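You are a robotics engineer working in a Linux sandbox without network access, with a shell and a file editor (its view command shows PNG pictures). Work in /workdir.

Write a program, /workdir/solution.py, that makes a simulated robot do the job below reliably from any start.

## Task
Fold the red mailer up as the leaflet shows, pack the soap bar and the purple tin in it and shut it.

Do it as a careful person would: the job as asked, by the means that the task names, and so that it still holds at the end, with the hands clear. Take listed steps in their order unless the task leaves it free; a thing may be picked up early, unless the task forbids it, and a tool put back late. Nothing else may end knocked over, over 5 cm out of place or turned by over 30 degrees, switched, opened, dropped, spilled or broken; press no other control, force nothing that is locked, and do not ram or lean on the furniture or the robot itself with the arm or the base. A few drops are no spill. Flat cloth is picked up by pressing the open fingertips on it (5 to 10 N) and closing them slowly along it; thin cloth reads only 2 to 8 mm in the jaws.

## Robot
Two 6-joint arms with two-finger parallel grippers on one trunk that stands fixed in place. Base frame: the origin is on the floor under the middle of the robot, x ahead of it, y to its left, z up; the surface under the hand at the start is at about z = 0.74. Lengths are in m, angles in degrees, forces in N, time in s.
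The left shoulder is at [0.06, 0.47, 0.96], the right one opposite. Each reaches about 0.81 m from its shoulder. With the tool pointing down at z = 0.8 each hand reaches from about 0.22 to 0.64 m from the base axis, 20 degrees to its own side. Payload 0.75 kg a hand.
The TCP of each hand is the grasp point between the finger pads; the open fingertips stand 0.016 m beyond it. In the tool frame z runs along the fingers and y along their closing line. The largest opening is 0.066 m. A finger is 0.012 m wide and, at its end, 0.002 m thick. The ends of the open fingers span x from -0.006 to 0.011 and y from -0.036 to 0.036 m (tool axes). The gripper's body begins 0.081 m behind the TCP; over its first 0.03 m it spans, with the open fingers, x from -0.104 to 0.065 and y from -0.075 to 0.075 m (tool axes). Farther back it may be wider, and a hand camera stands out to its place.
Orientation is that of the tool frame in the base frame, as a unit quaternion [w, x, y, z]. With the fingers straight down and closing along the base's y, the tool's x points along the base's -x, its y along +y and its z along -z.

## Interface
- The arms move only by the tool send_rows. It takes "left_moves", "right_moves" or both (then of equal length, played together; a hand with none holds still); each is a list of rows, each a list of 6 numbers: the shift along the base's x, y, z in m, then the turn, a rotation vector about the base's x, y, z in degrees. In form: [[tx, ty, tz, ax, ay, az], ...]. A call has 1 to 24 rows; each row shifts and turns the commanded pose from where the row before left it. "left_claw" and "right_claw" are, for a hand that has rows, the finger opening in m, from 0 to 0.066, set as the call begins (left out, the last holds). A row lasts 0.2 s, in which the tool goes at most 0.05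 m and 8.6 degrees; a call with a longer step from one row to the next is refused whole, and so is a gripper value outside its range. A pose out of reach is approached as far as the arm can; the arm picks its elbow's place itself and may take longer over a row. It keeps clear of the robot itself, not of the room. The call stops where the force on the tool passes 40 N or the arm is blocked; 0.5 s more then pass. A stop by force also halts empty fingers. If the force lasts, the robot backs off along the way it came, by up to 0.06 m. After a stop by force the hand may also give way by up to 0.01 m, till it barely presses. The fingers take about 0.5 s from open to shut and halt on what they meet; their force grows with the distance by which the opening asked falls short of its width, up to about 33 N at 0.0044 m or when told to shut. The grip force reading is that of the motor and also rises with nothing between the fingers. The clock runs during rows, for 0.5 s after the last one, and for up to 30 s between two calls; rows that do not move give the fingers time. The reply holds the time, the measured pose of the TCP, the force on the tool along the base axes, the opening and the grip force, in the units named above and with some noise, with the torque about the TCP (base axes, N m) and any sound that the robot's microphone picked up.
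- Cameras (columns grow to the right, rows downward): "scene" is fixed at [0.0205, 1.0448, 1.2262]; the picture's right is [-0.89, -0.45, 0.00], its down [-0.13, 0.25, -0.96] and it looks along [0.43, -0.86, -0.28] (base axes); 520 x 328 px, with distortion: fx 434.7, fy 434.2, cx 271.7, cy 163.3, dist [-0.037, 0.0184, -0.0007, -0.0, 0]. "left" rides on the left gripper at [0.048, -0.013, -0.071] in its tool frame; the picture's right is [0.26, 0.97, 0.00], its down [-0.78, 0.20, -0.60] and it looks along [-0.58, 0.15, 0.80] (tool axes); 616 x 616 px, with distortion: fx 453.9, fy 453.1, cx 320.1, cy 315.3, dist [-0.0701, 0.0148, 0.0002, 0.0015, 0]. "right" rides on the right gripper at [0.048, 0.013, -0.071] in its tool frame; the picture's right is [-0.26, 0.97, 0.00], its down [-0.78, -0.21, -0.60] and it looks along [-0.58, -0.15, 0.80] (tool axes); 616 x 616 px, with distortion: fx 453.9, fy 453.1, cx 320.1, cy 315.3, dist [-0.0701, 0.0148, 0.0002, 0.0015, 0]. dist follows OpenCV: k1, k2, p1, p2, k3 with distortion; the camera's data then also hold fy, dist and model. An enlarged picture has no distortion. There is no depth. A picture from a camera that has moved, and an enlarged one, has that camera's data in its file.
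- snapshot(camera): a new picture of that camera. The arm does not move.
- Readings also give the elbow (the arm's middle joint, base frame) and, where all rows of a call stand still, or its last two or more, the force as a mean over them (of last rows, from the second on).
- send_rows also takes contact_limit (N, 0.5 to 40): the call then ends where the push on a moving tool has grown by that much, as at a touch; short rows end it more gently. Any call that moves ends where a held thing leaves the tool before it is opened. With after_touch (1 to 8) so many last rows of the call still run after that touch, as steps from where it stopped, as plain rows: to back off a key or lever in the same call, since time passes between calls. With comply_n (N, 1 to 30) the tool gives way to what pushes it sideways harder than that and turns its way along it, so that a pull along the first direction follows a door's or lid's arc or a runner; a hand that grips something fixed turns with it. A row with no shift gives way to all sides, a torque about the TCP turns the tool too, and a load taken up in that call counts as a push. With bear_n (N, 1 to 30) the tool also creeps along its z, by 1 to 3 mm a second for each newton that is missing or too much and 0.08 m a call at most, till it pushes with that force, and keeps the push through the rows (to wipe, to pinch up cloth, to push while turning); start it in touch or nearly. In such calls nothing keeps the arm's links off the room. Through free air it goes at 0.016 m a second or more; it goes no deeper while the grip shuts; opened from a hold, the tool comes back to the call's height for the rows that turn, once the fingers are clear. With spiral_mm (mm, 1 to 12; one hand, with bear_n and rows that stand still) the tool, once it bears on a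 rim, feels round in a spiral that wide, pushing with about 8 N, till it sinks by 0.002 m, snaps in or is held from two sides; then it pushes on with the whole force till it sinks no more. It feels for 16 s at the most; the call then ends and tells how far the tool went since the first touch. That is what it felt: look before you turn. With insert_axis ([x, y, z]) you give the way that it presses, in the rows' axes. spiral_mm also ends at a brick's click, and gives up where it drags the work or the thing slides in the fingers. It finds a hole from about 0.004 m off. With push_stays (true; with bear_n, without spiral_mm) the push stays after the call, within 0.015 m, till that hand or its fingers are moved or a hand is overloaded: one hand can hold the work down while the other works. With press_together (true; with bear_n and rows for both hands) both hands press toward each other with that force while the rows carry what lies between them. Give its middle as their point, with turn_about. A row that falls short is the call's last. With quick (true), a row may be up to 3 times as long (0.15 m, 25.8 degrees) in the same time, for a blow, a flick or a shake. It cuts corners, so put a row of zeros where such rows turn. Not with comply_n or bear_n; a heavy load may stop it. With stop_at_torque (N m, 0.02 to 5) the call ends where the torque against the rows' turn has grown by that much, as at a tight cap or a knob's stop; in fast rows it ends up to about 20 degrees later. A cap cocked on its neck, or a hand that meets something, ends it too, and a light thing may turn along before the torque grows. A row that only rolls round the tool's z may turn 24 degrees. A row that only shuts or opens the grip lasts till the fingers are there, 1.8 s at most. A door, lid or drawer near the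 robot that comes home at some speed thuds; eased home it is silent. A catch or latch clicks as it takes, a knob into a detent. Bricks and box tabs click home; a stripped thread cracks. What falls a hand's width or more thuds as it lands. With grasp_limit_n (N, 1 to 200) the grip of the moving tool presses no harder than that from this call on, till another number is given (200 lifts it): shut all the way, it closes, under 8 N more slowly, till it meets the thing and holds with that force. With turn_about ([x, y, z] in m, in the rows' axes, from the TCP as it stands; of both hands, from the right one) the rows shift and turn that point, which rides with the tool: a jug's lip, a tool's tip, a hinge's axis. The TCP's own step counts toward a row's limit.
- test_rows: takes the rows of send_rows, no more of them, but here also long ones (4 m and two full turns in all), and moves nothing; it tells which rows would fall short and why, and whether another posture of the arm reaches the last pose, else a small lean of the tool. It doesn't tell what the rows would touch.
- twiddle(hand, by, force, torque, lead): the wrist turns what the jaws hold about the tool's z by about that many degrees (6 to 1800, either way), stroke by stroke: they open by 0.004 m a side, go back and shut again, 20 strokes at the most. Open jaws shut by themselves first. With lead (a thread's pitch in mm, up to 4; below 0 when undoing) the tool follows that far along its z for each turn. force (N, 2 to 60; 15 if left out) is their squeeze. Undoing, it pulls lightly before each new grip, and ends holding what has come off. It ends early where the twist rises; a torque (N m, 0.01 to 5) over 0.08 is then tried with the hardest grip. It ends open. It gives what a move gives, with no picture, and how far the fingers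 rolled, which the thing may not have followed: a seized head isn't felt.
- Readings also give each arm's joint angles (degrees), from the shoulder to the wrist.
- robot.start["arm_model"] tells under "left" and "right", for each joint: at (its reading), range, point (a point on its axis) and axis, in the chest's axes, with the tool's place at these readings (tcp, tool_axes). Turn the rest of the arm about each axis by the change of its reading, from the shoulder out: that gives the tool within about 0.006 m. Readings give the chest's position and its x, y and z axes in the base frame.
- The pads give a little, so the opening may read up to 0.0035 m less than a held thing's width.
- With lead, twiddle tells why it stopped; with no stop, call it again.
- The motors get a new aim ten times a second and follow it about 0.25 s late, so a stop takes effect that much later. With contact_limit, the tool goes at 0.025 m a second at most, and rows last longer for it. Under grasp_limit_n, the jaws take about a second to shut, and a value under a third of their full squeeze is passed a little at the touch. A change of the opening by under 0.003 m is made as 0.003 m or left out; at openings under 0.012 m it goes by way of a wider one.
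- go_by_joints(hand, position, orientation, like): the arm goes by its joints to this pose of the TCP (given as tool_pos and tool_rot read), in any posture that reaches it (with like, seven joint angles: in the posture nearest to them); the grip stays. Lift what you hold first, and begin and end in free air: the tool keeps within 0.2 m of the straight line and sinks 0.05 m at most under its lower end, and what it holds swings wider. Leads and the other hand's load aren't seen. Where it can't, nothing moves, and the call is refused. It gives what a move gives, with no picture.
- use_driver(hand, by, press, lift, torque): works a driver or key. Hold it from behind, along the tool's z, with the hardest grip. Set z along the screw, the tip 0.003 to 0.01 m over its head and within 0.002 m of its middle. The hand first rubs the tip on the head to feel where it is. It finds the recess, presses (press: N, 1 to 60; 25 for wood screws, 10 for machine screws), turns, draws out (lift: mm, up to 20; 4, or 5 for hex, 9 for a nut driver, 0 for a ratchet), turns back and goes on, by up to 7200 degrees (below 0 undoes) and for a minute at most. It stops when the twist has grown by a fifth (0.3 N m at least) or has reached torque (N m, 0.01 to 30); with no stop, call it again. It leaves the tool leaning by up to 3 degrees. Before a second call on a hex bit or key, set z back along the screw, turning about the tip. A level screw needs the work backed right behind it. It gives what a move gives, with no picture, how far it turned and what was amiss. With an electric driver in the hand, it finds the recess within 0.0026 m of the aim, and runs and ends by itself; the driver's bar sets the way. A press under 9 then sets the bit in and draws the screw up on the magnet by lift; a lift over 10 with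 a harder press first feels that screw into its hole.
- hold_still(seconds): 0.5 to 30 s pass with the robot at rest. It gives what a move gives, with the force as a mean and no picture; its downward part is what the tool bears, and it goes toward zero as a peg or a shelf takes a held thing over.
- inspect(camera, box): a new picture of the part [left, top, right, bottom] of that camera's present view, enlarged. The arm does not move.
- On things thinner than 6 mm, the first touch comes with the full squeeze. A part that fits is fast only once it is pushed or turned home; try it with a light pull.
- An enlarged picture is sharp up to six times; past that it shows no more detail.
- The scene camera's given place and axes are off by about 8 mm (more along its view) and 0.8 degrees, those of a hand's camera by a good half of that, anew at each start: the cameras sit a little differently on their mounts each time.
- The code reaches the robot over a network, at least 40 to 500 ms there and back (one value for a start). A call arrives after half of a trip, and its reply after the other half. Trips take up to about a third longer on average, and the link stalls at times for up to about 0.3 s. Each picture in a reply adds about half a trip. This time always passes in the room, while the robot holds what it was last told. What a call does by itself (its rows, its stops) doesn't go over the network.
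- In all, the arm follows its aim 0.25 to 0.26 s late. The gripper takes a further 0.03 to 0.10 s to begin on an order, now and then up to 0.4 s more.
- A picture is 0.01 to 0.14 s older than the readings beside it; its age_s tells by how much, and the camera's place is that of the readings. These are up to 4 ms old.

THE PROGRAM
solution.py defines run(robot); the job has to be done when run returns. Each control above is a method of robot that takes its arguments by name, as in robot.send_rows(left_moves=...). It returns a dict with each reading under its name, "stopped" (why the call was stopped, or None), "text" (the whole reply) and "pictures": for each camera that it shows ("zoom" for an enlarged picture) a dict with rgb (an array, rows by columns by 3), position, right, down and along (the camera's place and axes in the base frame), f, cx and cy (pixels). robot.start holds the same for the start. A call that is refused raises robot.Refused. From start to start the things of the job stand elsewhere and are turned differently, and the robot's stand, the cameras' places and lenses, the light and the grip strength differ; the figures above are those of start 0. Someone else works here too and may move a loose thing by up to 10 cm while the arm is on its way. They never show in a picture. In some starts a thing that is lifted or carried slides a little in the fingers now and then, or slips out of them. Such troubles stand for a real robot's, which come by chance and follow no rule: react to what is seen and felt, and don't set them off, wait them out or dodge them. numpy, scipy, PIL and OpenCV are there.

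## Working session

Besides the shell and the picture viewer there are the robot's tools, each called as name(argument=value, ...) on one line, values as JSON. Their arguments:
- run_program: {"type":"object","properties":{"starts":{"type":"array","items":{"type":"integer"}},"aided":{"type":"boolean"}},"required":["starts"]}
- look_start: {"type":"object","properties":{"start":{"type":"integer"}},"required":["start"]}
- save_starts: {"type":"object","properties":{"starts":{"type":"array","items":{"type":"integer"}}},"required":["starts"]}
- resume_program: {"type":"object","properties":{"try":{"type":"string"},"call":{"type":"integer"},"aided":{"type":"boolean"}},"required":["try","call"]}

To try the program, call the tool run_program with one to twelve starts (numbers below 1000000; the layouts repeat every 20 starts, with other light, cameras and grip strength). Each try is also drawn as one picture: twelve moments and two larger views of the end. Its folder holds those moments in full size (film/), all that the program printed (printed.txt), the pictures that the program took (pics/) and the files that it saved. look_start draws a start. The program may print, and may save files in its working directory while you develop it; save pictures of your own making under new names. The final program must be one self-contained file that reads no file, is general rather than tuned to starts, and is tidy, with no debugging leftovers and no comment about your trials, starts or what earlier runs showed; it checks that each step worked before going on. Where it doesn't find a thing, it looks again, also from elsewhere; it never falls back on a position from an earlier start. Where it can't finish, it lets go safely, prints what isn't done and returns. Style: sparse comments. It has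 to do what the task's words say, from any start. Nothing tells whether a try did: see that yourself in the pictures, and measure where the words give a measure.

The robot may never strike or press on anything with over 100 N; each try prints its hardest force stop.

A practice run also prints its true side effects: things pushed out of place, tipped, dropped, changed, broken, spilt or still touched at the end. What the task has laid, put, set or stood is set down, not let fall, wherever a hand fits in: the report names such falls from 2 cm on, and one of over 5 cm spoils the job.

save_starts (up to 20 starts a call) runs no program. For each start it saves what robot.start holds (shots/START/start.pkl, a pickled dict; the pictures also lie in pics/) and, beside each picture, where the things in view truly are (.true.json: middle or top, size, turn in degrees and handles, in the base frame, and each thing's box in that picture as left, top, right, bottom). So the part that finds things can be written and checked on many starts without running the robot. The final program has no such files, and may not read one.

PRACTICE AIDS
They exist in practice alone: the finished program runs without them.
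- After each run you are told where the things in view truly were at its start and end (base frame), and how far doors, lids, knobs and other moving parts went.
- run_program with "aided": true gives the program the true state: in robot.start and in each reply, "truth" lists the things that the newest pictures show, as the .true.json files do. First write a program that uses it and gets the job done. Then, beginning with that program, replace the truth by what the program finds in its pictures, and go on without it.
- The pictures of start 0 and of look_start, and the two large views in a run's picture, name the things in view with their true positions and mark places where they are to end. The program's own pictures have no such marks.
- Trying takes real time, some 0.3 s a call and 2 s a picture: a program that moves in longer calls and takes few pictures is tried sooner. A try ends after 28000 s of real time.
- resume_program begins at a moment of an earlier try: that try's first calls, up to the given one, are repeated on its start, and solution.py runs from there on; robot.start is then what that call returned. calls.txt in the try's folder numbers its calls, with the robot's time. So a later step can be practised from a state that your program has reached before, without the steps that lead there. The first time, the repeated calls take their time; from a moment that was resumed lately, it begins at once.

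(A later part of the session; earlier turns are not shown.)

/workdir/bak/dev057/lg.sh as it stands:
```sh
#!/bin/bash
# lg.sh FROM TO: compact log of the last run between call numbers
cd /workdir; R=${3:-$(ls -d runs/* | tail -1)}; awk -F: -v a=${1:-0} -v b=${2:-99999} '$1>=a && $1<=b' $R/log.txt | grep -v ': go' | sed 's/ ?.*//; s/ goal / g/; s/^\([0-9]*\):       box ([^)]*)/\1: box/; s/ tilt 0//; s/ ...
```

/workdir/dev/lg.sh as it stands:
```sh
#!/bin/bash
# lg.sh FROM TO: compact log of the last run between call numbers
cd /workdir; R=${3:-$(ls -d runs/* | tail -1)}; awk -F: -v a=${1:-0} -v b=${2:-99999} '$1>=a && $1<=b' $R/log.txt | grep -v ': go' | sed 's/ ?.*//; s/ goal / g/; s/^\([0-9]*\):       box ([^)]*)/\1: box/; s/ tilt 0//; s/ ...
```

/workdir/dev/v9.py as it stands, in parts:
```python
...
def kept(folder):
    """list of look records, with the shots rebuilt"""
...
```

```bash
cd /workdir && sed -n 760,1040p dev/job.py; cat dev/main.py dev/x1.py
```

```text
            self.packed[name] = inv(box.place) @ seen
        return seen is not None

    def free_slot(self, side):
        """Where on the box's floor the next thing has room, or else on top of the first."""
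        if not self.packed:
            return side * 27, 0
        first = next(iter(self.packed.values()))
        across = apply(first, block(ITEM))[:, 1] * 1000
        v = min(across.min() - 33, -27) if first[1, 3] > 0 else max(across.max() + 33, 27)
        return (v, 0) if abs(v) < 44 else (np.clip(first[1, 3] * 1000, -27, 27), ITEM[2] * 1000)

    def pack(self, name):
        box, items = self.box, self.table.items
        self.let_go()
        for thing in ITEMS:
            if items[thing] is None and (thing == name or self.tries > 1):
                self.park()
                self.lies_inside(self.left, thing)
        if name in self.packed:
            return
        taken = self.pick(name, (17,))
        if taken is None:
            return self.set_aside(name, self.table.needed(box, [box.place]))
        hand, s = taken[0], taken[0].sign
        v, w = self.free_slot(s)
        lane = [self.over_box(*p) for p in ((-5, s * 265, 44), (-12, s * 165, 46), (-14, s * 128, 80), (-11, v, 80))]
        self.carry(hand, name, [shifted(hand.goal, UP * 0.018)] + lane, lambda: self.over_box(5, v, w + BOARD + 7))
        items[name] = None
        if not self.lies_inside(hand, name):
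            self.packed[name] = flat_pose(0.005, v / 1000, 0)

    def clamp(self, hand):
        """Hold the box by a finished side wall."""
        if self.holder is hand:
            return
        self.let_go()
        self.park()

        def spot():
            return at_tip(self.box.tool(0, 18, 180), self.box.at(-27, hand.sign * 85, 44))
        self.travel({hand: drawn_back(spot(), 0.06)}, grip={hand: 0.03})
        self.confirm(self.other(hand))
        self.go({hand: spot()})
        self.arms.move({}, grip={hand: 0}, rest=3)
        self.arms.move({}, push={hand: -UP * 5})
        self.holder, self.held_at = hand, 'wall'
        note(self, 'clamp')
        self.confirm(self.other(hand))

    def crease(self, hand, flap, spot, axes, peak):
        """Pinch a flap of the lid and twist it about its crease."""
        box, arms = self.box, self.arms
        self.clamp(self.other(hand))

        def place(a):
            angles = {flap: a, 'lid': -a / 18}
            return at_tip(box.frame(flap, angles)[:3, :3] @ axes, box.at(*spot, BOARD / 2, flap, angles))
        self.enter(hand, place(box.angle[flap]), OPEN, 0.06)
        note(self, 'astride', True)
        arms.move({}, grip={hand: 0}, rest=3)
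        self.expect = {SHORT[flap]: 1}
        self.swing(hand, place, np.linspace(box.angle[flap], peak, 4))
        arms.wait(8)
        state(self)
        hand.trim = np.zeros(3)
        arms.move({hand: [place(peak * t) for t in (0.85, 0.7, 0.58)]})
        note(self, 'back', **{SHORT[flap]: peak * .58})
        self.release(hand, 0.06)
        note(self, 'off', True)
        box.angle[flap] = 0.58 * peak

    def crease_tuck(self, hand):
        self.crease(hand, 'tuck', (242, hand.sign * 54), aim(heading(-hand.sign * 106), (-1, 0, 0)), 100)

    def crease_wing(self, hand):
        self.crease(hand, hand.side + ' wing', (176, hand.sign * 107), aim(heading(-hand.sign * 143), (1, 0, 0)), 85)

    def overfold(self, hand, flap, spot, along, look, stops):
        """One finger sweeps a flap of the lid over; past square the other one backs the lid, and they squeeze."""
        box, arms = self.box, self.arms
        self.clamp(self.other(hand))
        lid = box.frame('lid', {'lid': -3})

        def place(a):
            front = box.at(*spot, 0, flap, {flap: a, 'lid': -3})
            depth = apply(inv(lid), front)[2] if a > 92 else 0.038
            return astride(front - lid[:3, 2] * depth, front, lid[:3, :3] @ along, lid[:3, :3] @ look)
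        stops = (box.angle[flap] - 32,) + stops
        self.enter(hand, *place(stops[0]), 0.07)
        note(self, 'behind', True)
        for first, last in zip(stops, stops[1:]):
            arms.move({hand: [place(a)[0] for a in np.linspace(first, last, 4)[1:]]}, grip={hand: place(last)[1]}, speed=0.04)
            hand.catch_up(gain=0.6)
            near(self, 'at %d' % last, hand, 0, last in (90, stops[-1]), **{SHORT[flap]: last})
        arms.wait(10)
        state(self)
        hand.trim = np.zeros(3)
        for a in np.array([0.87, 0.7, 0.5]) * stops[-1]:
            arms.move({hand: place(a)[0]}, grip={hand: place(a)[1]})
            near(self, 'back %d' % a, hand, 0, False, **{SHORT[flap]: max(a, stops[-1] * .6)})
        self.travel({hand: drawn_back(hand.goal, 0.06)})
        note(self, 'off', True)
        box.angle[flap] = 0.5 * stops[-1] + 17

    def fold_tuck(self, hand):
        self.overfold(hand, 'tuck', (251, hand.sign * 24), heading(180 + hand.sign * 34), (0, hand.sign, 0), (65, 90, 106, 121))

    def fold_wing(self, hand):
        self.overfold(hand, hand.side + ' wing', (172, hand.sign * 113), heading(-hand.sign * 102), (1, 0, 0), (65, 90, 110, 130, 143, 152))

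    def on_lid(self, a, tuck=None, opening=OPEN):
        """Pose and opening with one finger behind the lid and the other before it, or on the tuck flap."""
        box = self.box
        behind = box.at(np.interp(a, (0, 50), (195, 186)), 8, -1, 'lid', {'lid': a})
        ahead = behind + box.way(-opening, 0, 0) if tuck is None else box.at(241, 8, -1, 'tuck', {'lid': a, 'tuck': tuck})
        return astride(behind, ahead, box.way(*leaning(90, 19)), box.way(0, 1, 0))

    def tuck_in(self, hand):
        """Push the lid over with one finger while the other steers the tuck flap behind the front wall."""
        box, arms, now = self.box, self.arms, min(self.box.angle['lid'], 60)
        start = self.on_lid(now - 8)[0]
        self.travel({hand: shifted(start, UP * 0.04)}, grip={hand: OPEN})
        self.go({hand: start})
        note(self, 'behind', True)
        y = finger(start[:3, :3], box.way(1, 0, 0))
        self.expect = {'lid': 1}
        self.swing(hand, lambda a: self.on_lid(a)[0], [now - 8] + [a for a in (15, 32, 42) if a > now], y)
        goal, opening = self.on_lid(max(now, 46), 45)
        hand.trim = np.zeros(3)
        for width in np.linspace(OPEN, opening, 3):
            arms.move({hand: shifted(goal, -goal[:3, 1] * np.sign(y) * (width - opening) / 2)}, grip={hand: width}, speed=0.06)
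        near(self, 'astride', hand, 0, True, lid=46)
        for a, tuck in ((47, 70), (48, 90), (50, 108), (62, 108), (73, 106)):
            goal, opening = self.on_lid(max(now, a), tuck)
            arms.move({hand: goal}, grip={hand: opening}, push={hand: -UP * max(a - 50, 0) / 12}, speed=0.04, rest=1)
            hand.catch_up(gain=0.6)
            near(self, 'guide %d' % a, hand, 0, True, lid=a, tuck=max(tuck, 74))
        y *= opening / OPEN
        tips = {t: apply(self.on_lid(73 + 7 * t, None, opening)[0], TIP + (0, y, 0)) for t in np.arange(1, 6) / 5}
        arms.move({hand: [at_tip(blend(goal, start, t)[:3, :3], p, y) for t, p in tips.items()]}, speed=0.06)
        near(self, 'upright', hand, y, True, lid=81)

    def shut(self):
        """Shut the lid against the left fingers, and keep it pressed down until its crease has given."""
        box, arms, hand = self.box, self.arms, self.right
        self.let_go()
        self.look()
        stop = at_tip(box.tool(-69, 52, 18), box.at(-68, 44, 41))
        lane = [shifted(stop, box.way(-0.02, 0.08, 0.06)), shifted(stop, box.way(-0.012, 0, 0))]
        self.travel({self.left: lane}, grip={self.left: 0})
        self.go({self.left: stop})
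        if box.angle['lid'] < 70:
            self.tuck_in(hand)
        else:
            self.enter(hand, self.on_lid(box.angle['lid'] - 8, None, 0.036)[0], 0.036, 0.05)
        box.angle.update({'lid': 91, 'tuck': 88})
        for a, force in ((87, 6), (92, 12)):
            arms.move({hand: self.on_lid(a, None, hand.opening)[0]}, push={hand: -UP * force}, speed=0.03, rest=1)
            near(self, 'shut', hand, 0, True, lid=a, tuck=90)
        arms.wait(15)
        state(self)
        self.withdraw(hand, UP * 0.03)
        note(self, 'off', True)
        self.park(hand)
        self.travel({self.left: lane[::-1]})
        arms.wait(8)
        note(self, 'later', True)

    def astray(self, patience):
        """Whether the mailer lies too far from the work place; half folded it is harder to move."""
        off = gap(self.box.place, self.table.work)
        slack = patience * (2.3 if self.box.angle['front'] > 10 and not self.box.locked else 1)
        return self.box.angle['lid'] < 30 and (np.linalg.norm(off[:3]) > 0.009 * slack or abs(np.degrees(off[5])) > 3.5 * slack)

    def plan(self):
        """The steps: what each does, how, the creases it may move and their ranges, and how to tell that it is done."""
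        a, L, R = self.box.angle, self.left, self.right

        def ears(wall):
            return {'%s %s ear' % (side, wall): (-36, 4) for side in SIDES}

        def among(done, name):
            return lambda: name in done

        def beyond(crease, angle):
            return lambda: a[crease] > angle * (1 - 0.025 * max(self.tries - 1, 0))
        yield 'raise the front wall', (self.start_front,), {'front': (0, 60)}, beyond('front', 15)
        yield 'fold the front wall', (self.fold_front,), {'front': (10, 100), **ears('front')}, beyond('front', 82.5)
        yield 'raise the right wing', (self.start_wing,), {'right wing': (0, 50)}, beyond('right wing', 18)
        yield 'raise the back wall', (self.lift_back,), {'back': (0, 70), 'right wing': (0, 50)}, beyond('back', 38)
        yield 'fold the back wall', (self.fold_back,), {'back': (30, 100), **ears('back')}, beyond('back', 83.5)
        for hand in (R, L):
            for wall in ('back', 'front'):
                ear = '%s %s ear' % (hand.side, wall)
                yield 'fold the ' + ear, (self.fold_ear, hand, wall), {wall: (56, 100), ear: (-60, 110)}, beyond(ear, 80)
        yield 'stand the front wall', (self.stand_front,), {'front': (60, 96)}, beyond('front', 81)
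        yield 'stand the back wall', (self.stand_back,), {'back': (60, 96), 'right wing': (-20, 36)}, lambda: a['back'] > 81 and a['right wing'] < 12
        for hand in (L, R):
            outer, inner = hand.side + ' outer', hand.side + ' inner'
            yield 'raise the %s flap' % hand.side, (self.start_side, hand), {inner: (0, 50)}, beyond(inner, 11)
            yield 'stand the %s wall' % hand.side, (self.lift_side, hand), {outer: (0, 70), inner: (0, 50)}, beyond(outer, 38)
            yield 'lock the %s wall' % hand.side, (self.roll_side, hand), {outer: (42, 94)}, among(self.box.locked, outer)
        for name in ITEMS:
            yield 'pack the ' + name, (self.pack, name), {}, among(self.packed, name)
        yield 'crease the tuck flap', (self.crease_tuck, R), {'tuck': (0, 80)}, beyond('tuck', 45)
        for hand in (R, L):
            wing = hand.side + ' wing'
            yield 'crease the ' + wing, (self.crease_wing, hand), {wing: (-10, 70)}, beyond(wing, 38)
            yield 'fold the ' + wing, (self.fold_wing, hand), {wing: (40, 110)}, beyond(wing, 84)
        yield 'fold the tuck flap', (self.fold_tuck, L), {'tuck': (40, 100)}, beyond('tuck', 69)
        yield 'shut the lid', (self.shut,), {'lid': (0, 96), 'tuck': (50, 100)}, beyond('lid', 85)

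    def in_the_way(self):
        if 'right outer' in self.box.locked:
            return None
        for name, place in self.table.items.items():
            if place is None:
                self.let_go()
                self.find(name)
        needed = self.table.needed(self.box, self.table.way_to_work(self.box))
        return next(((name, needed) for name, place in self.table.items.items() if (needed & item_patch(place, -0.004)).any()), None)

    def back_off(self):
        """Let go of whatever the fingers have and draw them back, the hand that holds the mailer last."""
        for hand in sorted(self.arms.hands, key=lambda h: h is self.holder):
            hand.trim = np.zeros(3)
            opening = hand.width if hand.width < 0.001 else min(hand.width + 0.016, OPEN)
            try:
                self.arms.move({}, grip={hand: opening}, push={hand: (0, 0, 0)}, rest=2, grasp_limit_n=200)
                if hand.tip()[2] < 0.9:
                    self.travel({hand: drawn_back(hand.goal, 0.07)}, speed=0.1)
            except (Trouble, self.robot.Refused):
                hand.resume()
        self.holder = None

    def attempt(self, action, *arguments):
        """Run an action; where it goes wrong, get the hands clear and return the trouble."""
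        try:
            action(*arguments)
        except (Trouble, self.robot.Refused) as trouble:
            log('TROUBLE', trouble)
            self.back_off()
            return trouble

    def advance(self, action, loose):
        """Make room if need be, else bring the mailer to the work place if need be, else try the step."""
        self.loose, blocked = {}, self.in_the_way()
        if blocked:
            self.set_aside(*blocked)
        elif self.astray(max(self.patience - 0.5, min(self.patience, 1))):
            self.patience += 0.25
            self.drag() if self.box.locked else self.slide()
        else:
            log('STEP', self.stage, self.tries or '')
            self.loose, self.tries = loose, self.tries + 1
            action[0](*action[1:])

    def do(self, what, action, loose, done):
        """Go on with a step until a look shows it done."""
        self.stage = what
        self.tries, self.patience = 0, 1.0
        self.left.strength = self.right.strength = 1.0
        for _ in range(24):
            if done() or self.tries == 7:
                break
            if self.tries == 2 and self.loose and not self.packed:
                self.table.items = dict.fromkeys(ITEMS)
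            if isinstance(self.attempt(self.advance, action, loose), OutOfReach) and self.loose:
                self.patience = 0.3
            if self.attempt(self.look):
                self.look()
        if not done():
            raise Trouble('could not ' + what)

    def finish(self):
        self.attempt(self.let_go)
        self.attempt(self.park)


def run(robot):
    job = Job(robot)
    steps = list(job.plan())
    try:
        job.survey()
        while steps:
            job.do(*steps[0])
            steps.pop(0)
    except (Trouble, robot.Refused) as trouble:
        print('Stopped: %s. Not done: %s.' % (trouble, ', '.join(step[0] for step in steps)))
    job.finish()

def run(robot):
    global JOB, LOUD
    LOUD = 1
    JOB = job = Job(robot); L, R = job.arms.hands
    def begin():
        if DRY:
            job.box.place = flat_pose(*WHERE, .74); job.table = pickle.load(open('/tmp/table%s.pkl' % os.environ.get('TB', '0'), 'rb'))[1]; job.table.work = job.box.place
            job.lies_inside = lambda *a: False; job.shots = lambda *a: []; job.in_place = lambda *a: True; job.holds = lambda h: True
            job.table.items = {'soap bar': flat_pose(.62, .2, 0, .74), 'purple tin': flat_pose(.64, -.25, 30, .74)}
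            globals()['find_item'] = lambda shots, name, within: job.table.items[name]
            for k in ('checked', 'judge', 'track'): globals()[k] = lambda *a: 1
            job.park(); job.arms.trace = []
        else: job.survey()
    def todo():
        yield begin
        for step in job.plan(): yield lambda: job.do(*step)
    try: stages(job, todo())
    finally: job.finish()
    note(job, "end", True)
WHERE = eval(os.environ.get('WHERE', '(.365, 0, -7)'))
```

```bash
cd /workdir && cat dev/eyes.py dev/table.py dev/v9.py
```

```text
TABLE = 0.74
ITEM = np.array([0.070, 0.042, 0.018])
CELL, AREA = 0.004, (0.16, 0.76, -0.56, 0.48)


def cells(points):
    """Column and row in the map of the table."""
    return (np.asarray(points)[..., :2] - (AREA[0], AREA[2])) / CELL


def patch(points, grow=0.0):
    """Map of the table with the convex hull of the points filled in."""
    area = np.zeros((round((AREA[3] - AREA[2]) / CELL), round((AREA[1] - AREA[0]) / CELL)), np.uint8)
    cv2.fillConvexPoly(area, cv2.convexHull(np.round(cells(points)).astype(np.int32)), 1)
    return grown(area, grow)


def grown(area, by):
    return cv2.distanceTransform((area == 0).astype(np.uint8), cv2.DIST_L2, 3) * CELL <= by


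def block(size):
    return np.array([(x, y, z) for x in (-0.5, 0.5) for y in (-0.5, 0.5) for z in (0, 1)]) * size


def filled(mask):
    """The mask with the hulls of its larger blobs filled in, which a gleam would leave hollow."""
    whole = mask.astype(np.uint8)
    for outline in cv2.findContours(cv2.morphologyEx(whole, cv2.MORPH_OPEN, np.ones((3, 3))), cv2.RETR_EXTERNAL, cv2.CHAIN_APPROX_SIMPLE)[0]:
        if cv2.contourArea(outline) > 150:
            cv2.fillConvexPoly(whole, cv2.convexHull(outline), 1)
    return whole > 0


class Shot(Picture):
    """A hand camera's picture, placed by the arm's calibration."""

    def __init__(self, pic, hand):
        super().__init__(pic)
        self.hand, self.q, self.held = hand, hand.q.copy(), inv(hand.read) @ self.read
        self.locate()
        for hull in finger_hulls(hand.width, 2 if hand.mount[:3, 3].any() else 4):
            self.hide(apply(hand.pose(), hull))

    def tints(self):
        r, g, b = np.moveaxis(cv2.GaussianBlur(self.rgb.astype(np.float32), (0, 0), 1.0), -1, 0)
        light = r + g + b + 20
        return (b - r) / light, (2 * g - r - b) / light, light

    def colours(self):
        """Masks of the table and the two things, told by how their tints differ from the table's."""
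        blue, green, light = self.tints()
        blue, green = blue - self.hand.tint[0], green - self.hand.tint[1]
        smooth = cv2.morphologyEx(light, cv2.MORPH_GRADIENT, np.ones((3, 3))) < 0.09 * light
        white = self.rgb.min(2) > 222
        cream = (blue < -0.07) & (green > -0.09) & (light > 230) & ~self.is_red | white
        gleam = (light > 560) & ndimage.binary_fill_holes(cv2.morphologyEx(cream.astype(np.uint8), cv2.MORPH_CLOSE, np.ones((5, 5))))
        return {'table': (blue > -0.065) & (np.abs(green) < 0.05) & (light > 120) & smooth & ~white & ~gleam, 'dark': (light <= 120) & ~self.is_red,
                'soap bar': cream | gleam, 'purple tin': filled((green < -0.1) & (blue > -0.12) & (light > 70))}

    def plan(self, mask, z=TABLE):
        return self.from_above(mask * self.open, np.eye(4), AREA, CELL, z)

    def shows(self, area, z):
        """The pixels that look at this part of the table's map."""
        rows, columns = self.open.shape
        px = np.stack(np.meshgrid(np.arange(2, columns, 4), np.arange(2, rows, 4)), -1)
        at = cells(self.on_level(px, z)).reshape(px.shape).astype(np.float32)
        return cv2.resize(cv2.remap(area.astype(np.uint8), at, None, cv2.INTER_NEAREST), (columns, rows))

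    def locate(self):
        self.T = self.hand.chain.frames(self.q + self.hand.offset)[0] @ self.held @ self.hand.mount


def adjust(box, fits, hands):
    """Find the joints' offsets, the cameras' mounts and the blank's place that agree with all fitted views."""
    spread = np.r_[np.tile(np.r_[np.radians([3] * 6), [0.004] * 3, np.radians([0.5] * 3)], 2), 0.05, 0.05, 0.2]
    for _ in range(5):
        known = np.concatenate([np.r_[np.radians(h.offset), gap(np.eye(4), h.mount)] for h in hands] + [np.zeros(3)])
        A, b = np.diag(spread ** -2), -known / spread ** 2
        for shot, (seen, told) in fits.items():
            shot.locate()
            T, moves = shot.hand.chain.jacobian(shot.q + shot.hand.offset)
            moves[:3] += np.cross(moves[3:].T, shot.T[:3, 3] - T[:3, 3]).T
            J, k = np.zeros((6, 27)), 12 * hands.index(shot.hand)
            J[:, k:k + 6], J[:, k + 6:k + 12] = moves, np.kron(np.eye(2), shot.T[:3, :3])
            J[:2, 24:26], J[:, 26] = -np.eye(2), -np.r_[np.cross(UP, shot.T[:3, 3] - box.place[:3, 3]), UP]
            W = np.linalg.inv(2 * np.linalg.inv(told + np.eye(6)) + moves @ moves.T * 8e-7 + np.eye(6) * 6e-8)
            e = gap(shot.T, box.place @ seen)
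            W = W / np.sqrt(1 + e @ W @ e / 20)
            A, b = A + J.T @ W @ J, b + J.T @ W @ e
        step = np.linalg.solve(A, b)
        for h, d in zip(hands, step[:24].reshape(2, 12)):
            h.offset, h.mount = h.offset + np.degrees(d[:6]), moved(h.mount, d[6:])
        box.place = moved(box.place, np.r_[step[24:26], 0, 0, 0, step[26]])


def calibrate(box, shots, hands):
    """Calibrate the arms on their views of the flat blank; returns the views that fit."""
    fits = {}
    for shot in shots * 2:
        if shot in fits:
            continue
        shot.locate()
        if not any(other.hand is shot.hand for other in fits):
            there = Mailer(box.place)
            search(there, [shot], 0.025, 0)
            shot.T = box.place @ inv(there.place) @ shot.T
        told, share, count = refine(box, [shot], (36, 28, 20, 12, 8, 5, 3, 3), camera=(0.01, 3))
        if share > 0.5 and count > 60:
            fits[shot] = inv(box.place) @ shot.T, told[3:, 3:]
            adjust(box, fits, hands)
    for shot in shots:
        shot.locate()
    return list(fits)


def footprint(box, grow=0.0):
    return grown(sum(patch(apply(T, corners)) for T, corners in zip(box.frames(), SHAPE.corners)), grow)


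def learn_tint(box, shots, hand):
    ring = footprint(box, 0.06) & ~footprint(box, 0.015)
    seen = [[shot.plan(tint)[ring & (shot.plan(1) > 0.99)] for tint in shot.tints()[:2]] for shot in shots if shot.hand is hand]
    hand.tint = [np.percentile(np.concatenate(values), 60) for values in zip(*seen)]


def share_of_views(shots, colour, z):
    masks = [shot.colours() for shot in shots]
    return sum(shot.plan(m[colour], z) for shot, m in zip(shots, masks)) / np.maximum(sum(shot.plan(~m['dark'], z) for shot, m in zip(shots, masks)), 0.5)


def find_item(shots, name, within, z=TABLE):
    """Pose of the soap or the tin, looked for in the part `within` of the table's map; None if it is not there."""
    votes = []
    for shot in shots:
        masks = shot.colours()
        own = cv2.morphologyEx(masks[name].astype(np.uint8), cv2.MORPH_CLOSE, np.ones((7, 7))) > 0
        votes.append(np.where(own, shot.shows(grown(within, 0.008), z + 0.012), np.where(masks['table'] | shot.is_red, -1, -0.1)) * shot.open)

    def cover(place, size=ITEM):
        corners, score, area, whole = apply(flat_pose(*place, z), block(size)), 0, 1e-6, 0
        for shot, vote in zip(shots, votes):
            depth = apply(inv(shot.T), corners)[:, 2].min()
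            px = cv2.convexHull(shot.project(corners).astype(np.float32))[:, 0]
            low, high = np.maximum(px.min(0).astype(int), 0), np.minimum(px.max(0).astype(int) + 2, vote.shape[::-1])
            if depth > 0.04 and (high > low).all():
                inside = cv2.fillConvexPoly(np.zeros((high - low)[::-1], np.uint8), np.round((px - low) * 16).astype(np.int32), 1, shift=4) > 0
                window = np.s_[low[1]:high[1], low[0]:high[0]]
                shown = shot.open[window][inside].sum()
                score, area, whole = score + vote[window][inside].sum(), area + shown, max(whole, shown / cv2.contourArea(px))
        return score, area, whole

    seen = share_of_views(shots, name, z + 0.014).astype(np.float32)
    blob = (2 * cv2.GaussianBlur(seen, (0, 0), 0.014 / CELL) - 2 * cv2.GaussianBlur(seen, (0, 0), 0.04 / CELL)) * within
    found = []
    for _ in range(3):
        row, column = np.unravel_index(blob.argmax(), blob.shape)
        if blob[row, column] < 0.3:
            break
        cv2.circle(blob, (int(column), int(row)), int(0.05 / CELL), 0, -1)
        place = max((np.array([AREA[0] + column * CELL, AREA[2] + row * CELL, yaw]) for yaw in range(0, 180, 15)), key=lambda p: cover(p)[0])
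        for step in np.repeat([0.006, 0.003, 0.0015, 0.0007], 3):
            tries = place + np.vstack([np.zeros(3), np.eye(3), -np.eye(3)]) * (step, step, step * 1500)
            place = max(tries, key=lambda p: cover(p)[0])
        (score, area, whole), (wide, more, _) = cover(place), cover(place, ITEM + (0.024, 0.024, 0))
        if whole > 0.8 and score > 0.55 * area and wide - score < -0.2 * (more - area):
            found.append((score / area - (wide - score) / (more - area), flat_pose(*place, z)))
    return max(found, key=lambda f: f[0])[1] if found else None


ITEMS = ('soap bar', 'purple tin')
PLATFORM = 0.165
WORK = (0.362, 0.0, -8.0)
# Around the mailer: where fingertips press on the table, and where the hands pass low over it.
PRESSED = np.array([(-124, 30, 0), (-121, -26, 0), (-10, 220, 0), (-10, -220, 0)]) / 1000
SWEPT = [np.array([(u, v, 0) for u, v in zone]) / 1000
         for zone in ([(-110, 130), (-45, 285), (50, 285), (120, 245), (190, 150), (190, 0)],
                      [(-110, -130), (-45, -285), (50, -285), (242, -250), (242, 0)])]


def distance_to(area):
    return (cv2.distanceTransform((~area).astype(np.uint8), cv2.DIST_L2, 5) - cv2.distanceTransform(area.astype(np.uint8), cv2.DIST_L2, 5)) * CELL


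def read_map(values, points):
    at = cells(points)
    return ndimage.map_coordinates(values, [at[..., 1], at[..., 0]], order=1, mode='nearest')


def without_specks(area, size):
    return cv2.morphologyEx(area.astype(np.uint8), cv2.MORPH_OPEN, np.ones((size, size))) > 0


def item_patch(place, grow):
    return patch(apply(place, block(ITEM + 2 * grow)))


class Table:
    """What stands where on the table, and where there is room to work."""

    def __init__(self, box, shots):
        parts, _ = ndimage.label(without_specks(share_of_views(shots, 'table', TABLE) > 0.5, 3) | footprint(box, 0.008))
        rows, columns = np.nonzero((parts == np.bincount(parts[parts > 0]).argmax()) & ~footprint(box, 0.008))
        top = patch(np.c_[columns, rows] * CELL + (AREA[0], AREA[2]))
        self.inland = -distance_to(top)
        self.items = {name: find_item(shots, name, self.inland > 0.01) for name in ITEMS}
        loose = footprint(box, 0.012)
        for place in self.items.values():
            if place is not None:
                loose |= item_patch(place, 0.014)
                for shot in shots:
                    shot.hide(apply(place, block(ITEM + 0.004)))
        blocked = without_specks((share_of_views(shots, 'table', TABLE) < 0.7) & (self.inland > 0.008) & ~loose, 2)
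        parts, _ = ndimage.label(blocked)
        blocked &= np.bincount(parts.ravel())[parts] > 30
        self.room = distance_to(ndimage.binary_fill_holes(blocked))
        self.work = self.work_place()

    def work_place(self):
        tuck = SHAPE.corners[PANELS.index('tuck')]
        low = np.vstack([np.linspace(zone[k], zone[k + 1], 8) for zone in SWEPT for k in (1, 2)])

        def cost(place):
            short = np.r_[0.002 - read_map(self.inland, apply(place, PRESSED)), 0.014 - read_map(self.room, apply(place, tuck)),
                          (0.012 - read_map(self.room, apply(place, low))) / 2]
            return 20 * (np.maximum(short, 0) ** 2).sum() + ((place[:2, 3] - WORK[:2]) ** 2).sum()
        return min((flat_pose(WORK[0] + x, WORK[1] + y, WORK[2] - 140 * y, TABLE)
                    for x in np.arange(-0.012, 0.036, 0.002) for y in np.arange(-0.04, 0.05, 0.004)), key=cost)

    def way_to_work(self, box):
        """Places of the mailer on its way to the work place, swerving round what stands near."""
        middle, turn = np.array([0.04, 0, 0]), wrap(yaw_of(self.work) - yaw_of(box.place))
        first, last = apply(box.place, middle), apply(self.work, middle)
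        corners = apply(inv(box.place), np.vstack([apply(T, c) for T, c in zip(box.frames(), SHAPE.corners)]))

        def way(swerve):
            return [pose(None, first + (last - first) * t + swerve * np.sin(np.pi * t)) @ flat_pose(0, 0, yaw_of(box.place) + turn * t) @ pose(None, -middle)
                    for t in np.linspace(0, 1, 25)]

        def cost(swerve):
            points = np.vstack([apply(place, corners) for place in way(swerve)])
            short = np.r_[0.02 - read_map(self.room, points), PLATFORM + 0.015 - points[:, 0], (-0.008 - read_map(self.inland, points)) * (points[:, 0] > 0.28)]
            return 5 * (np.maximum(short, 0) ** 2).sum() + swerve @ swerve
        return way(min((np.array([x, y, 0]) for x in np.arange(-3, 4) * 0.015 for y in np.arange(-3, 4) * 0.015), key=cost))

    def needed(self, box, way):
        """The part of the table that has to be clear for sliding and folding the mailer."""
        corners = [apply(inv(box.place) @ T, c) for T, c in zip(box.frames(), SHAPE.corners)]
        area = sum(patch(apply(place, c)).astype(int) for place in way for c in corners)
        return grown(area, 0.012) | patch(apply(self.work, SWEPT[0])) | patch(apply(self.work, SWEPT[1]))

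    def free(self):
        return (self.inland > 0.008) & (self.room > 0.004)

    def resting_places(self, needed, side):
        """Places where a thing could wait, the best first."""
        clear = distance_to(needed)
        rim = np.array([(x, y, 0) for x in (-0.5, 0, 0.5) for y in (-0.5, 0.5)]) * ITEM
        jaws = np.array([(x, y, 0) for x in (-0.012, 0.012) for y in (-0.042, 0.042)])
        spots = np.stack(np.meshgrid(np.arange(0.4, 0.64, 0.008), side * np.arange(0.13, 0.42, 0.008), [TABLE]), -1).reshape(-1, 1, 3)
        places = []
        for yaw in range(0, 180, 30):
            body, fingers = spots + rim @ rot(UP, yaw).T, spots + jaws @ rot(UP, yaw).T
            spare = np.hstack([read_map(clear, body), read_map(self.inland, body) - 0.012, read_map(self.room, body) - 0.012, read_map(self.room, fingers)]).min(1)
            cost = np.linalg.norm(spots[:, 0, :2] - (0.56, side * 0.25), axis=1) + 10 * np.maximum(0.016 - spare, 0)
            places += [(c, *spot[0, :2], yaw) for c, spot in zip(cost, spots)]
        return [flat_pose(x, y, yaw, TABLE) for _, x, y, yaw in sorted(places)[:60]]

    def headroom(self, points):
        """How far points of a hand stay from what stands on the table; things at the back are tall and lean away."""
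        height = points[:, 2] - TABLE
        foot = points - np.outer(height, (0.35, 0, 0))
        return min(np.maximum(read_map(self.room, points), height - 0.03).min(), np.maximum(read_map(self.room, foot), 0.63 - foot[:, 0]).min())
exec(open('/workdir/dev/v0.py').read())
def tape(folder):
    f = open('/workdir/runs/%s/tape.pkl' % folder, 'rb'); out = [('start', pickle.load(f))]
    while True:
        try: out.append(pickle.load(f))
        except EOFError: return out
def kept(folder):
    """list of look records, with the shots rebuilt"""
    tp = tape(folder); f = open('/workdir/runs/%s/shots.pkl' % folder, 'rb'); out = []
    class H: pass
    while True:
        try: r = pickle.load(f)
        except EOFError: return out
        for i, s in enumerate(r['shots']):
            def make(s=s, pic=tp[s['call']][1]['pictures'][s['side']]):
                shot = Shot.__new__(Shot); Picture.__init__(shot, pic); shot.T = s['T'].copy()
                shot.open = np.unpackbits(s['open'])[:shot.open.size].reshape(shot.open.shape).astype(np.float32); shot.vote *= shot.open
                shot.hand = H(); shot.hand.tint = s['tint']; shot.hand.side = s['side']; return shot
            r['shots'][i] = make
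        out.append(r)
```

```bash
cd /workdir && ls runs | grep 057; cat dev/v0.py; W=150 dev/lg.sh 18 19 runs/057_start37 | head -60; cat dev/dbg.py | sed -n 1,102p
```

```text
057_start24
057_start25
057_start27
057_start30
057_start32
057_start33
057_start35
057_start37
057_start38
057_start42
057_start48
057_start49
import sys, pickle, time, glob
sys.path.insert(0,'/workdir/dev'); from mont import mont
for f in 'base cam hand box shape eyes table'.split(): exec(open('/workdir/dev/%s.py' % f).read())
class _R: n=0
REC=_R()
import os; _d=os.getcwd(); os.chdir('/tmp'); exec(open('/workdir/dev/dbg.py').read()); os.chdir(_d)
def frames_of(box): return np.array([box.frame(n) for n in PANELS])
def overlay(pic, frames, reach=3, z=1):
    im = cv2.resize(np.ascontiguousarray(pic.rgb[..., ::-1]), None, fx=z, fy=z, interpolation=cv2.INTER_CUBIC)
    ids, px, way, backed = pic.rims(frames)
    if len(ids):
        off, ok = pic.edges(px, way, backed, reach)
        for p, w, b, k in zip(px, way, backed, ok):
            cv2.circle(im, tuple(np.round(((p + .5) * z - .5) * 16).astype(int)), 16, ((0, 255, 255) if k else (255, 0, 0)) if b else (0, 255, 0) if k else (255, 0, 255), -1, shift=4)
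    return im
def fingers(width, margin):
    h = width * 500
    for s in (1, -1):
        yield np.array([(x + np.sign(x) * margin, s * (h + y + m), z) for xs, ys, z in (((-4, 9), (0, 2.5), 16.5 + margin), ((-19, 23), (4, 23), -30), ((-25, 28), (6, 27), -60)) for x in xs for y, m in zip(ys, (-margin, margin))]) / 1000

def load(st, keep=None):
    start, out = pickle.load(open(glob.glob('runs/05*_start%d/views.pkl'%st)[0],'rb'))
    H={s:Hand(start,s) for s in SIDES}; shots=[]
    for i,r in enumerate(out[:-1]):
        if keep and i//2 not in keep: continue
        h=H[r['side']]; h.q,h.read=r['q'],r['read']; shots.append(Shot(r['pic'],h))
    box=Mailer(flat_pose(.37,0,0,.74)); search(box,shots[:2]+[Picture(out[-1]['pic'])],.2,180)
    good=calibrate(box,shots,list(H.values()))
    T={t['name']:t for r in out for t in r['truth']}
    return box,shots,good,H,T


import pickle, os
np.set_printoptions(suppress=True, linewidth=200, precision=1)
LOGF = open('log.txt', 'w')
def log(*a):
    print('%d:' % REC.n, *a, file=LOGF, flush=True)
TRUE = {'front wall': 'front', 'back wall': 'back', 'lid': 'lid', 'tuck flap': 'tuck'}
SHORT = {'front': 'F', 'back': 'B', 'lid': 'lid', 'tuck': 'tuck'}
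for s_, c_ in (('left ', 'l'), ('right ', 'r')):
    for a_, b_, d_ in (('front ear', 'front ear', 'Fe'), ('back ear', 'back ear', 'Be'), ('outer wall', 'outer', 'O'), ('wall top', 'top', 'T'), ('inner wall', 'inner', 'I'), ('lid wing', 'wing', 'W')):
        TRUE[s_ + a_] = s_ + b_; SHORT[s_ + b_] = c_ + d_
def truth(reply):
    T = {t['name']: t for t in reply['truth']}
    ang = {TRUE[n[11:]]: t['now'] for n, t in T.items() if n[11:] in TRUE}
    if 'red mailer' not in T: return None, ang, None, T
    m = T['red mailer']
    P, Q = [(0, 0)], [m['centre'][:2]]
    for n, p in (('front wall', (-54, 0)), ('back wall', (54, 0)), ('left outer wall', (0, 88.3)), ('right outer wall', (0, -88.3))):
        if 'red mailer ' + n in T: P.append(p); Q.append(T['red mailer ' + n]['pivot'][:2])
    P, Q = np.array(P) / 1000, np.array(Q); p, q = P - P.mean(0), Q - Q.mean(0)
    yaw = m['yaw'] + 90
    if len(P) > 3: yaw = yaw + np.clip(wrap(np.degrees(np.arctan2((p[:, 0] * q[:, 1] - p[:, 1] * q[:, 0]).sum(), (p * q).sum())) - yaw), -.45, .45)
    c = Q.mean(0) - rot((0, 0, 1), yaw)[:2, :2] @ P.mean(0)
    return flat_pose(c[0], c[1], yaw, 0.74), ang, m, T
def sv(a, n=1):
    return '(' + ' '.join('%.*f' % (n, x) for x in a) + ')'
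def show(job, tag, hands=None, more=''):
    s = str(tag); arms = job.arms; B = job.box.place
    for h in hands or [h for h in arms.hands if h.tip()[2] < 0.9]:
        p = apply(inv(B), h.tip()); g = apply(inv(B), apply(h.goal, TIP))
        s += ' | %s %s e%s F%s w%.1f' % (h.side[0], sv(p * 1000, 0), sv((p - g) * 1000, 0), sv(h.force, 0), h.width * 1000)
    r = arms.reply
    extra = [l for l in r['text'].split('\n') if not any(l.startswith(k) for k in ('time', 'left_', 'right_', 'chest', 'left joints', 'right joints', 'stops so far'))]
    log(s, more, extra or '', r['stopped'] or '')
def true_now(job):
    """true place (in the program's frame) and angles; stale ones are marked"""
    if not REC.fresh: return None, ''
    B, A, m, T = truth(dict(truth=REC.fresh)); old = truth(dict(truth=list(REC.things.values())))[1]
    hide = getattr(job, 'said', {}); job.said = dict(hide, **old)
    s = ' '.join('%s=%.0f' % (v, A[k]) for k, v in SHORT.items() if k in A and abs(A[k] - hide.get(k, 0)) > .9)
    job.said.update({k: hide.get(k, 0) for k in A if abs(A[k] - hide.get(k, 0)) <= .9})
    if B is not None and hasattr(job, 'G'):
        d = inv(job.box.place) @ job.G @ B
        s = 'box %s %.1f ' % (sv(d[:2, 3] * 1000, 0), yaw_of(d)) + ('tilt %d ' % m['tilt'] if m['tilt'] > 1 else '') + s
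    return B, s
def state(job, *a, **k):
    log('   ', true_now(job)[1])
def zoom(job, p=(0, 0, 50), r=0.17):
    p = job.box.at(*p)
    v = View(job.robot.start['pictures']['scene'])
    c = v.project(np.array(p)); d = r * v.K[0, 0] / np.linalg.norm(v.T[:3, 3] - p)
    box = [max(0, c[0] - d), max(0, c[1] - d * .7), min(519, c[0] + d), min(327, c[1] + d * .7)]
    return job.robot.inspect(camera='scene', box=[int(x) for x in box])
DRY = False
LOUD = 1
def note(job, tag, pic=False, **expect):
    """dev: log the state; in a dry run, check clearances with the expected angles"""
    if DRY: return job.arms.check(tag, expect, pic)
    show(job, tag, None, true_now(job)[1])
    if pic and LOUD > 1: zoom(job)
def near(job, tag, hand, y=0.0, pic=False, **expect):
    if DRY: return job.arms.check(tag, expect, pic)
    B = job.box.place; p = apply(inv(B), hand.tip(y)); g = apply(inv(B), apply(hand.goal, TIP + (0, y, 0)))
    r = job.arms.reply
    extra = [l for l in r['text'].split('\n') if not any(l.startswith(k) for k in ('time', 'left_', 'right_', 'chest', 'left joints', 'right joints', 'stops so far'))]
    log(tag, hand.side[0], sv(p * 1000), 'e' + sv((p - g) * 1000, 0), 'F' + sv(B[:3, :3].T @ hand.force, 0), 'w%.0f' % (hand.width * 1000), true_now(job)[1], extra or '', r['stopped'] or '')
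    if pic and LOUD > 1: zoom(job)

def stages(job, todo):
    """dev: run the stages, saving a checkpoint after each; on a resume go on from the checkpoint"""
    first = 0
    if not DRY and REC.saved:
        first, hands, box, more = REC.saved
        for h, d in zip(job.arms.hands, hands): h.__dict__.update(d)
        job.box.__dict__.update(box); job.__dict__.update(more); job.table = Table.__new__(Table); job.table.__dict__.update(more['table']); job.arms.reply = dict(text='', stopped=None); REC.things.update(more['things']); job.holder = job.holder and getattr(job, job.holder)
    for i, f in enumerate(todo):
        if i < first: continue
        f()
        if not DRY:
            more = {k: v for k, v in job.__dict__.items() if k not in ('robot', 'arms', 'left', 'right', 'box')}; more['table'] = job.table.__dict__; more['things'] = REC.things; more['holder'] = job.holder and job.holder.side
            pickle.dump((i + 1, [{k: v for k, v in h.__dict__.items() if k != 'chain'} for h in job.arms.hands], job.box.__dict__, more), open('ck%d.pkl' % REC.n, 'wb'))
            log('==== ck', i, getattr(job, 'stage', ''), 't=%d' % job.arms.reply.get('time', 0), 'cpu=%d' % __import__('time').process_time())

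KEPT = open('shots.pkl', 'wb')
def keep(job, shots):
    """dev: store the shots with what the program believed and the truth"""
    n = REC.n
    pickle.dump(dict(n=n, stage=getattr(job, 'stage', ''), place=job.box.place, angle=dict(job.box.angle), truth=list(REC.things.values()), G=getattr(job, 'G', None), loose=getattr(job, 'loose', {}),
        shots=[dict(side=s.hand.side, call=n - len(shots) + 1 + i, T=s.T, open=np.packbits(s.open > 0), tint=getattr(s.hand, 'tint', None)) for i, s in enumerate(shots)]), KEPT); KEPT.flush()
def checked(job, name, seen):
    t = REC.things.get(name); t = t and job.G @ flat_pose(t['centre'][0], t['centre'][1], t['yaw'], t['centre'][2] - .009); was = job.table.items[name]
    f = lambda P: 'none' if P is None else '%s %.0f' % (sv(P[:3, 3], 3), yaw_of(P) % 180)
    log('item', name, 'was', f(was), 'seen', f(seen), 'true', f(t))
def judge(job, share, tag='LOOK'):
    s, A = '', {}
    if REC.fresh:
        B = truth(dict(truth=REC.fresh))[0]; A = truth(dict(truth=list(REC.things.values())))[1]
        if not hasattr(job, 'G'): job.G = job.box.place @ inv(B); log('gauge', sv((job.box.place - B)[:2, 3] * 1000), yaw_of(job.G))
        if B is not None: d = inv(job.box.place) @ job.G @ B; s = 'err %s %.1f' % (sv(d[:2, 3] * 1000, 0), yaw_of(d))
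    a = job.box.angle; loose = getattr(job, 'loose', {}) if tag == 'LOOK' else {}
    log(tag, '%.2f' % share, sv(job.box.place[:2, 3], 3), '%.1f' % yaw_of(job.box.place), s, ' '.join('%s=%.0f' % (v, a[k]) + ('/%.0f' % A[k] if k in A and abs(A[k] - a[k]) > 1.5 else '') for k, v in SHORT.items() if k in loose or tag == 'LOOK' and k in A and abs(A[k] - a[k]) > 4))
```

```bash
cd /workdir && tail -30 runs/057_start37/log.txt | cut -c1-200; cat dev/mont.py; cat > /tmp/f37.py <<'E'
exec(open('/workdir/dev/v9.py').read())
K = kept('057_start37')
R = [r for r in K if 584 < r['n'] < 608]
ims=[]
for r in R:
    print(r['n'], len(r['shots']))
    for m in r['shots']:
        s = m(); ims.append(cv2.resize(np.ascontiguousarray(s.rgb[...,::-1]), (400,400)))
while len(ims)%4: ims.append(ims[0]*0)
cv2.imwrite('/tmp/m.png', np.vstack([np.hstack(ims[i:i+4]) for i in range(0,len(ims),4)]))
E
python3 /tmp/f37.py
```

```text
672: LOOK 0.79 (0.369 -0.006) -7.6 err (0 1) -0.2 
672: STEP pack the soap bar 4
674: inside soap bar None
687: TROUBLE the soap bar was not found
692: LOOK 0.78 (0.368 -0.006) -7.5 err (0 1) -0.2 
692: STEP pack the soap bar 5
694: inside soap bar None
707: TROUBLE the soap bar was not found
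712: LOOK 0.79 (0.368 -0.006) -7.6 err (0 1) -0.2 
712: STEP pack the soap bar 6
714: inside soap bar None
727: TROUBLE the soap bar was not found
732: LOOK 0.79 (0.368 -0.006) -7.5 err (0 1) -0.2 
732: Traceback (most recent call last):
  File "solution.py", line 2197, in run
    try: _run(REC)
         ~~~~^^^^^
  File "solution.py", line 2160, in run
    try: stages(job, todo())
         ~~~~~~^^^^^^^^^^^^^
  File "solution.py", line 1082, in stages
    f()
    ~^^
  File "solution.py", line 2159, in <lambda>
    for step in job.plan(): yield lambda: job.do(*step)
                                          ~~~~~~^^^^^^^
  File "solution.py", line 2138, in do
    raise Trouble('could not ' + what)
<run_path>.Trouble: could not pack the soap bar

import sys,cv2,numpy as np,glob
def mont(ims,out,n=4,w=480,labels=None):
    L=[]
    for i,im in enumerate(ims):
        if isinstance(im,str):
            lab=im.split('/')[-1][:-4]; im=cv2.imread(im)
        else: lab=str(i) if labels is None else labels[i]
        h=int(im.shape[0]*w/im.shape[1]); im=cv2.resize(im,(w,h),interpolation=cv2.INTER_AREA if w<im.shape[1] else cv2.INTER_CUBIC)
        cv2.putText(im,lab,(4,16),0,0.5,(0,255,0),1); L.append(im)
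    rows=[]
    for i in range(0,len(L),n):
        r=L[i:i+n]; H=max(x.shape[0] for x in r)
        r=[np.vstack([x,np.zeros((H-x.shape[0],w,3),np.uint8)]) for x in r]
        r+= [np.zeros((H,w,3),np.uint8)]*(n-len(r))
        rows.append(np.hstack(r))
    cv2.imwrite(out,np.vstack(rows))
if __name__=='__main__':
    mont(sys.argv[3:],'/workdir/pics/a.png',int(sys.argv[1]),int(sys.argv[2]))
586 2
592 1
597 2
600 2
603 2
607 2
```

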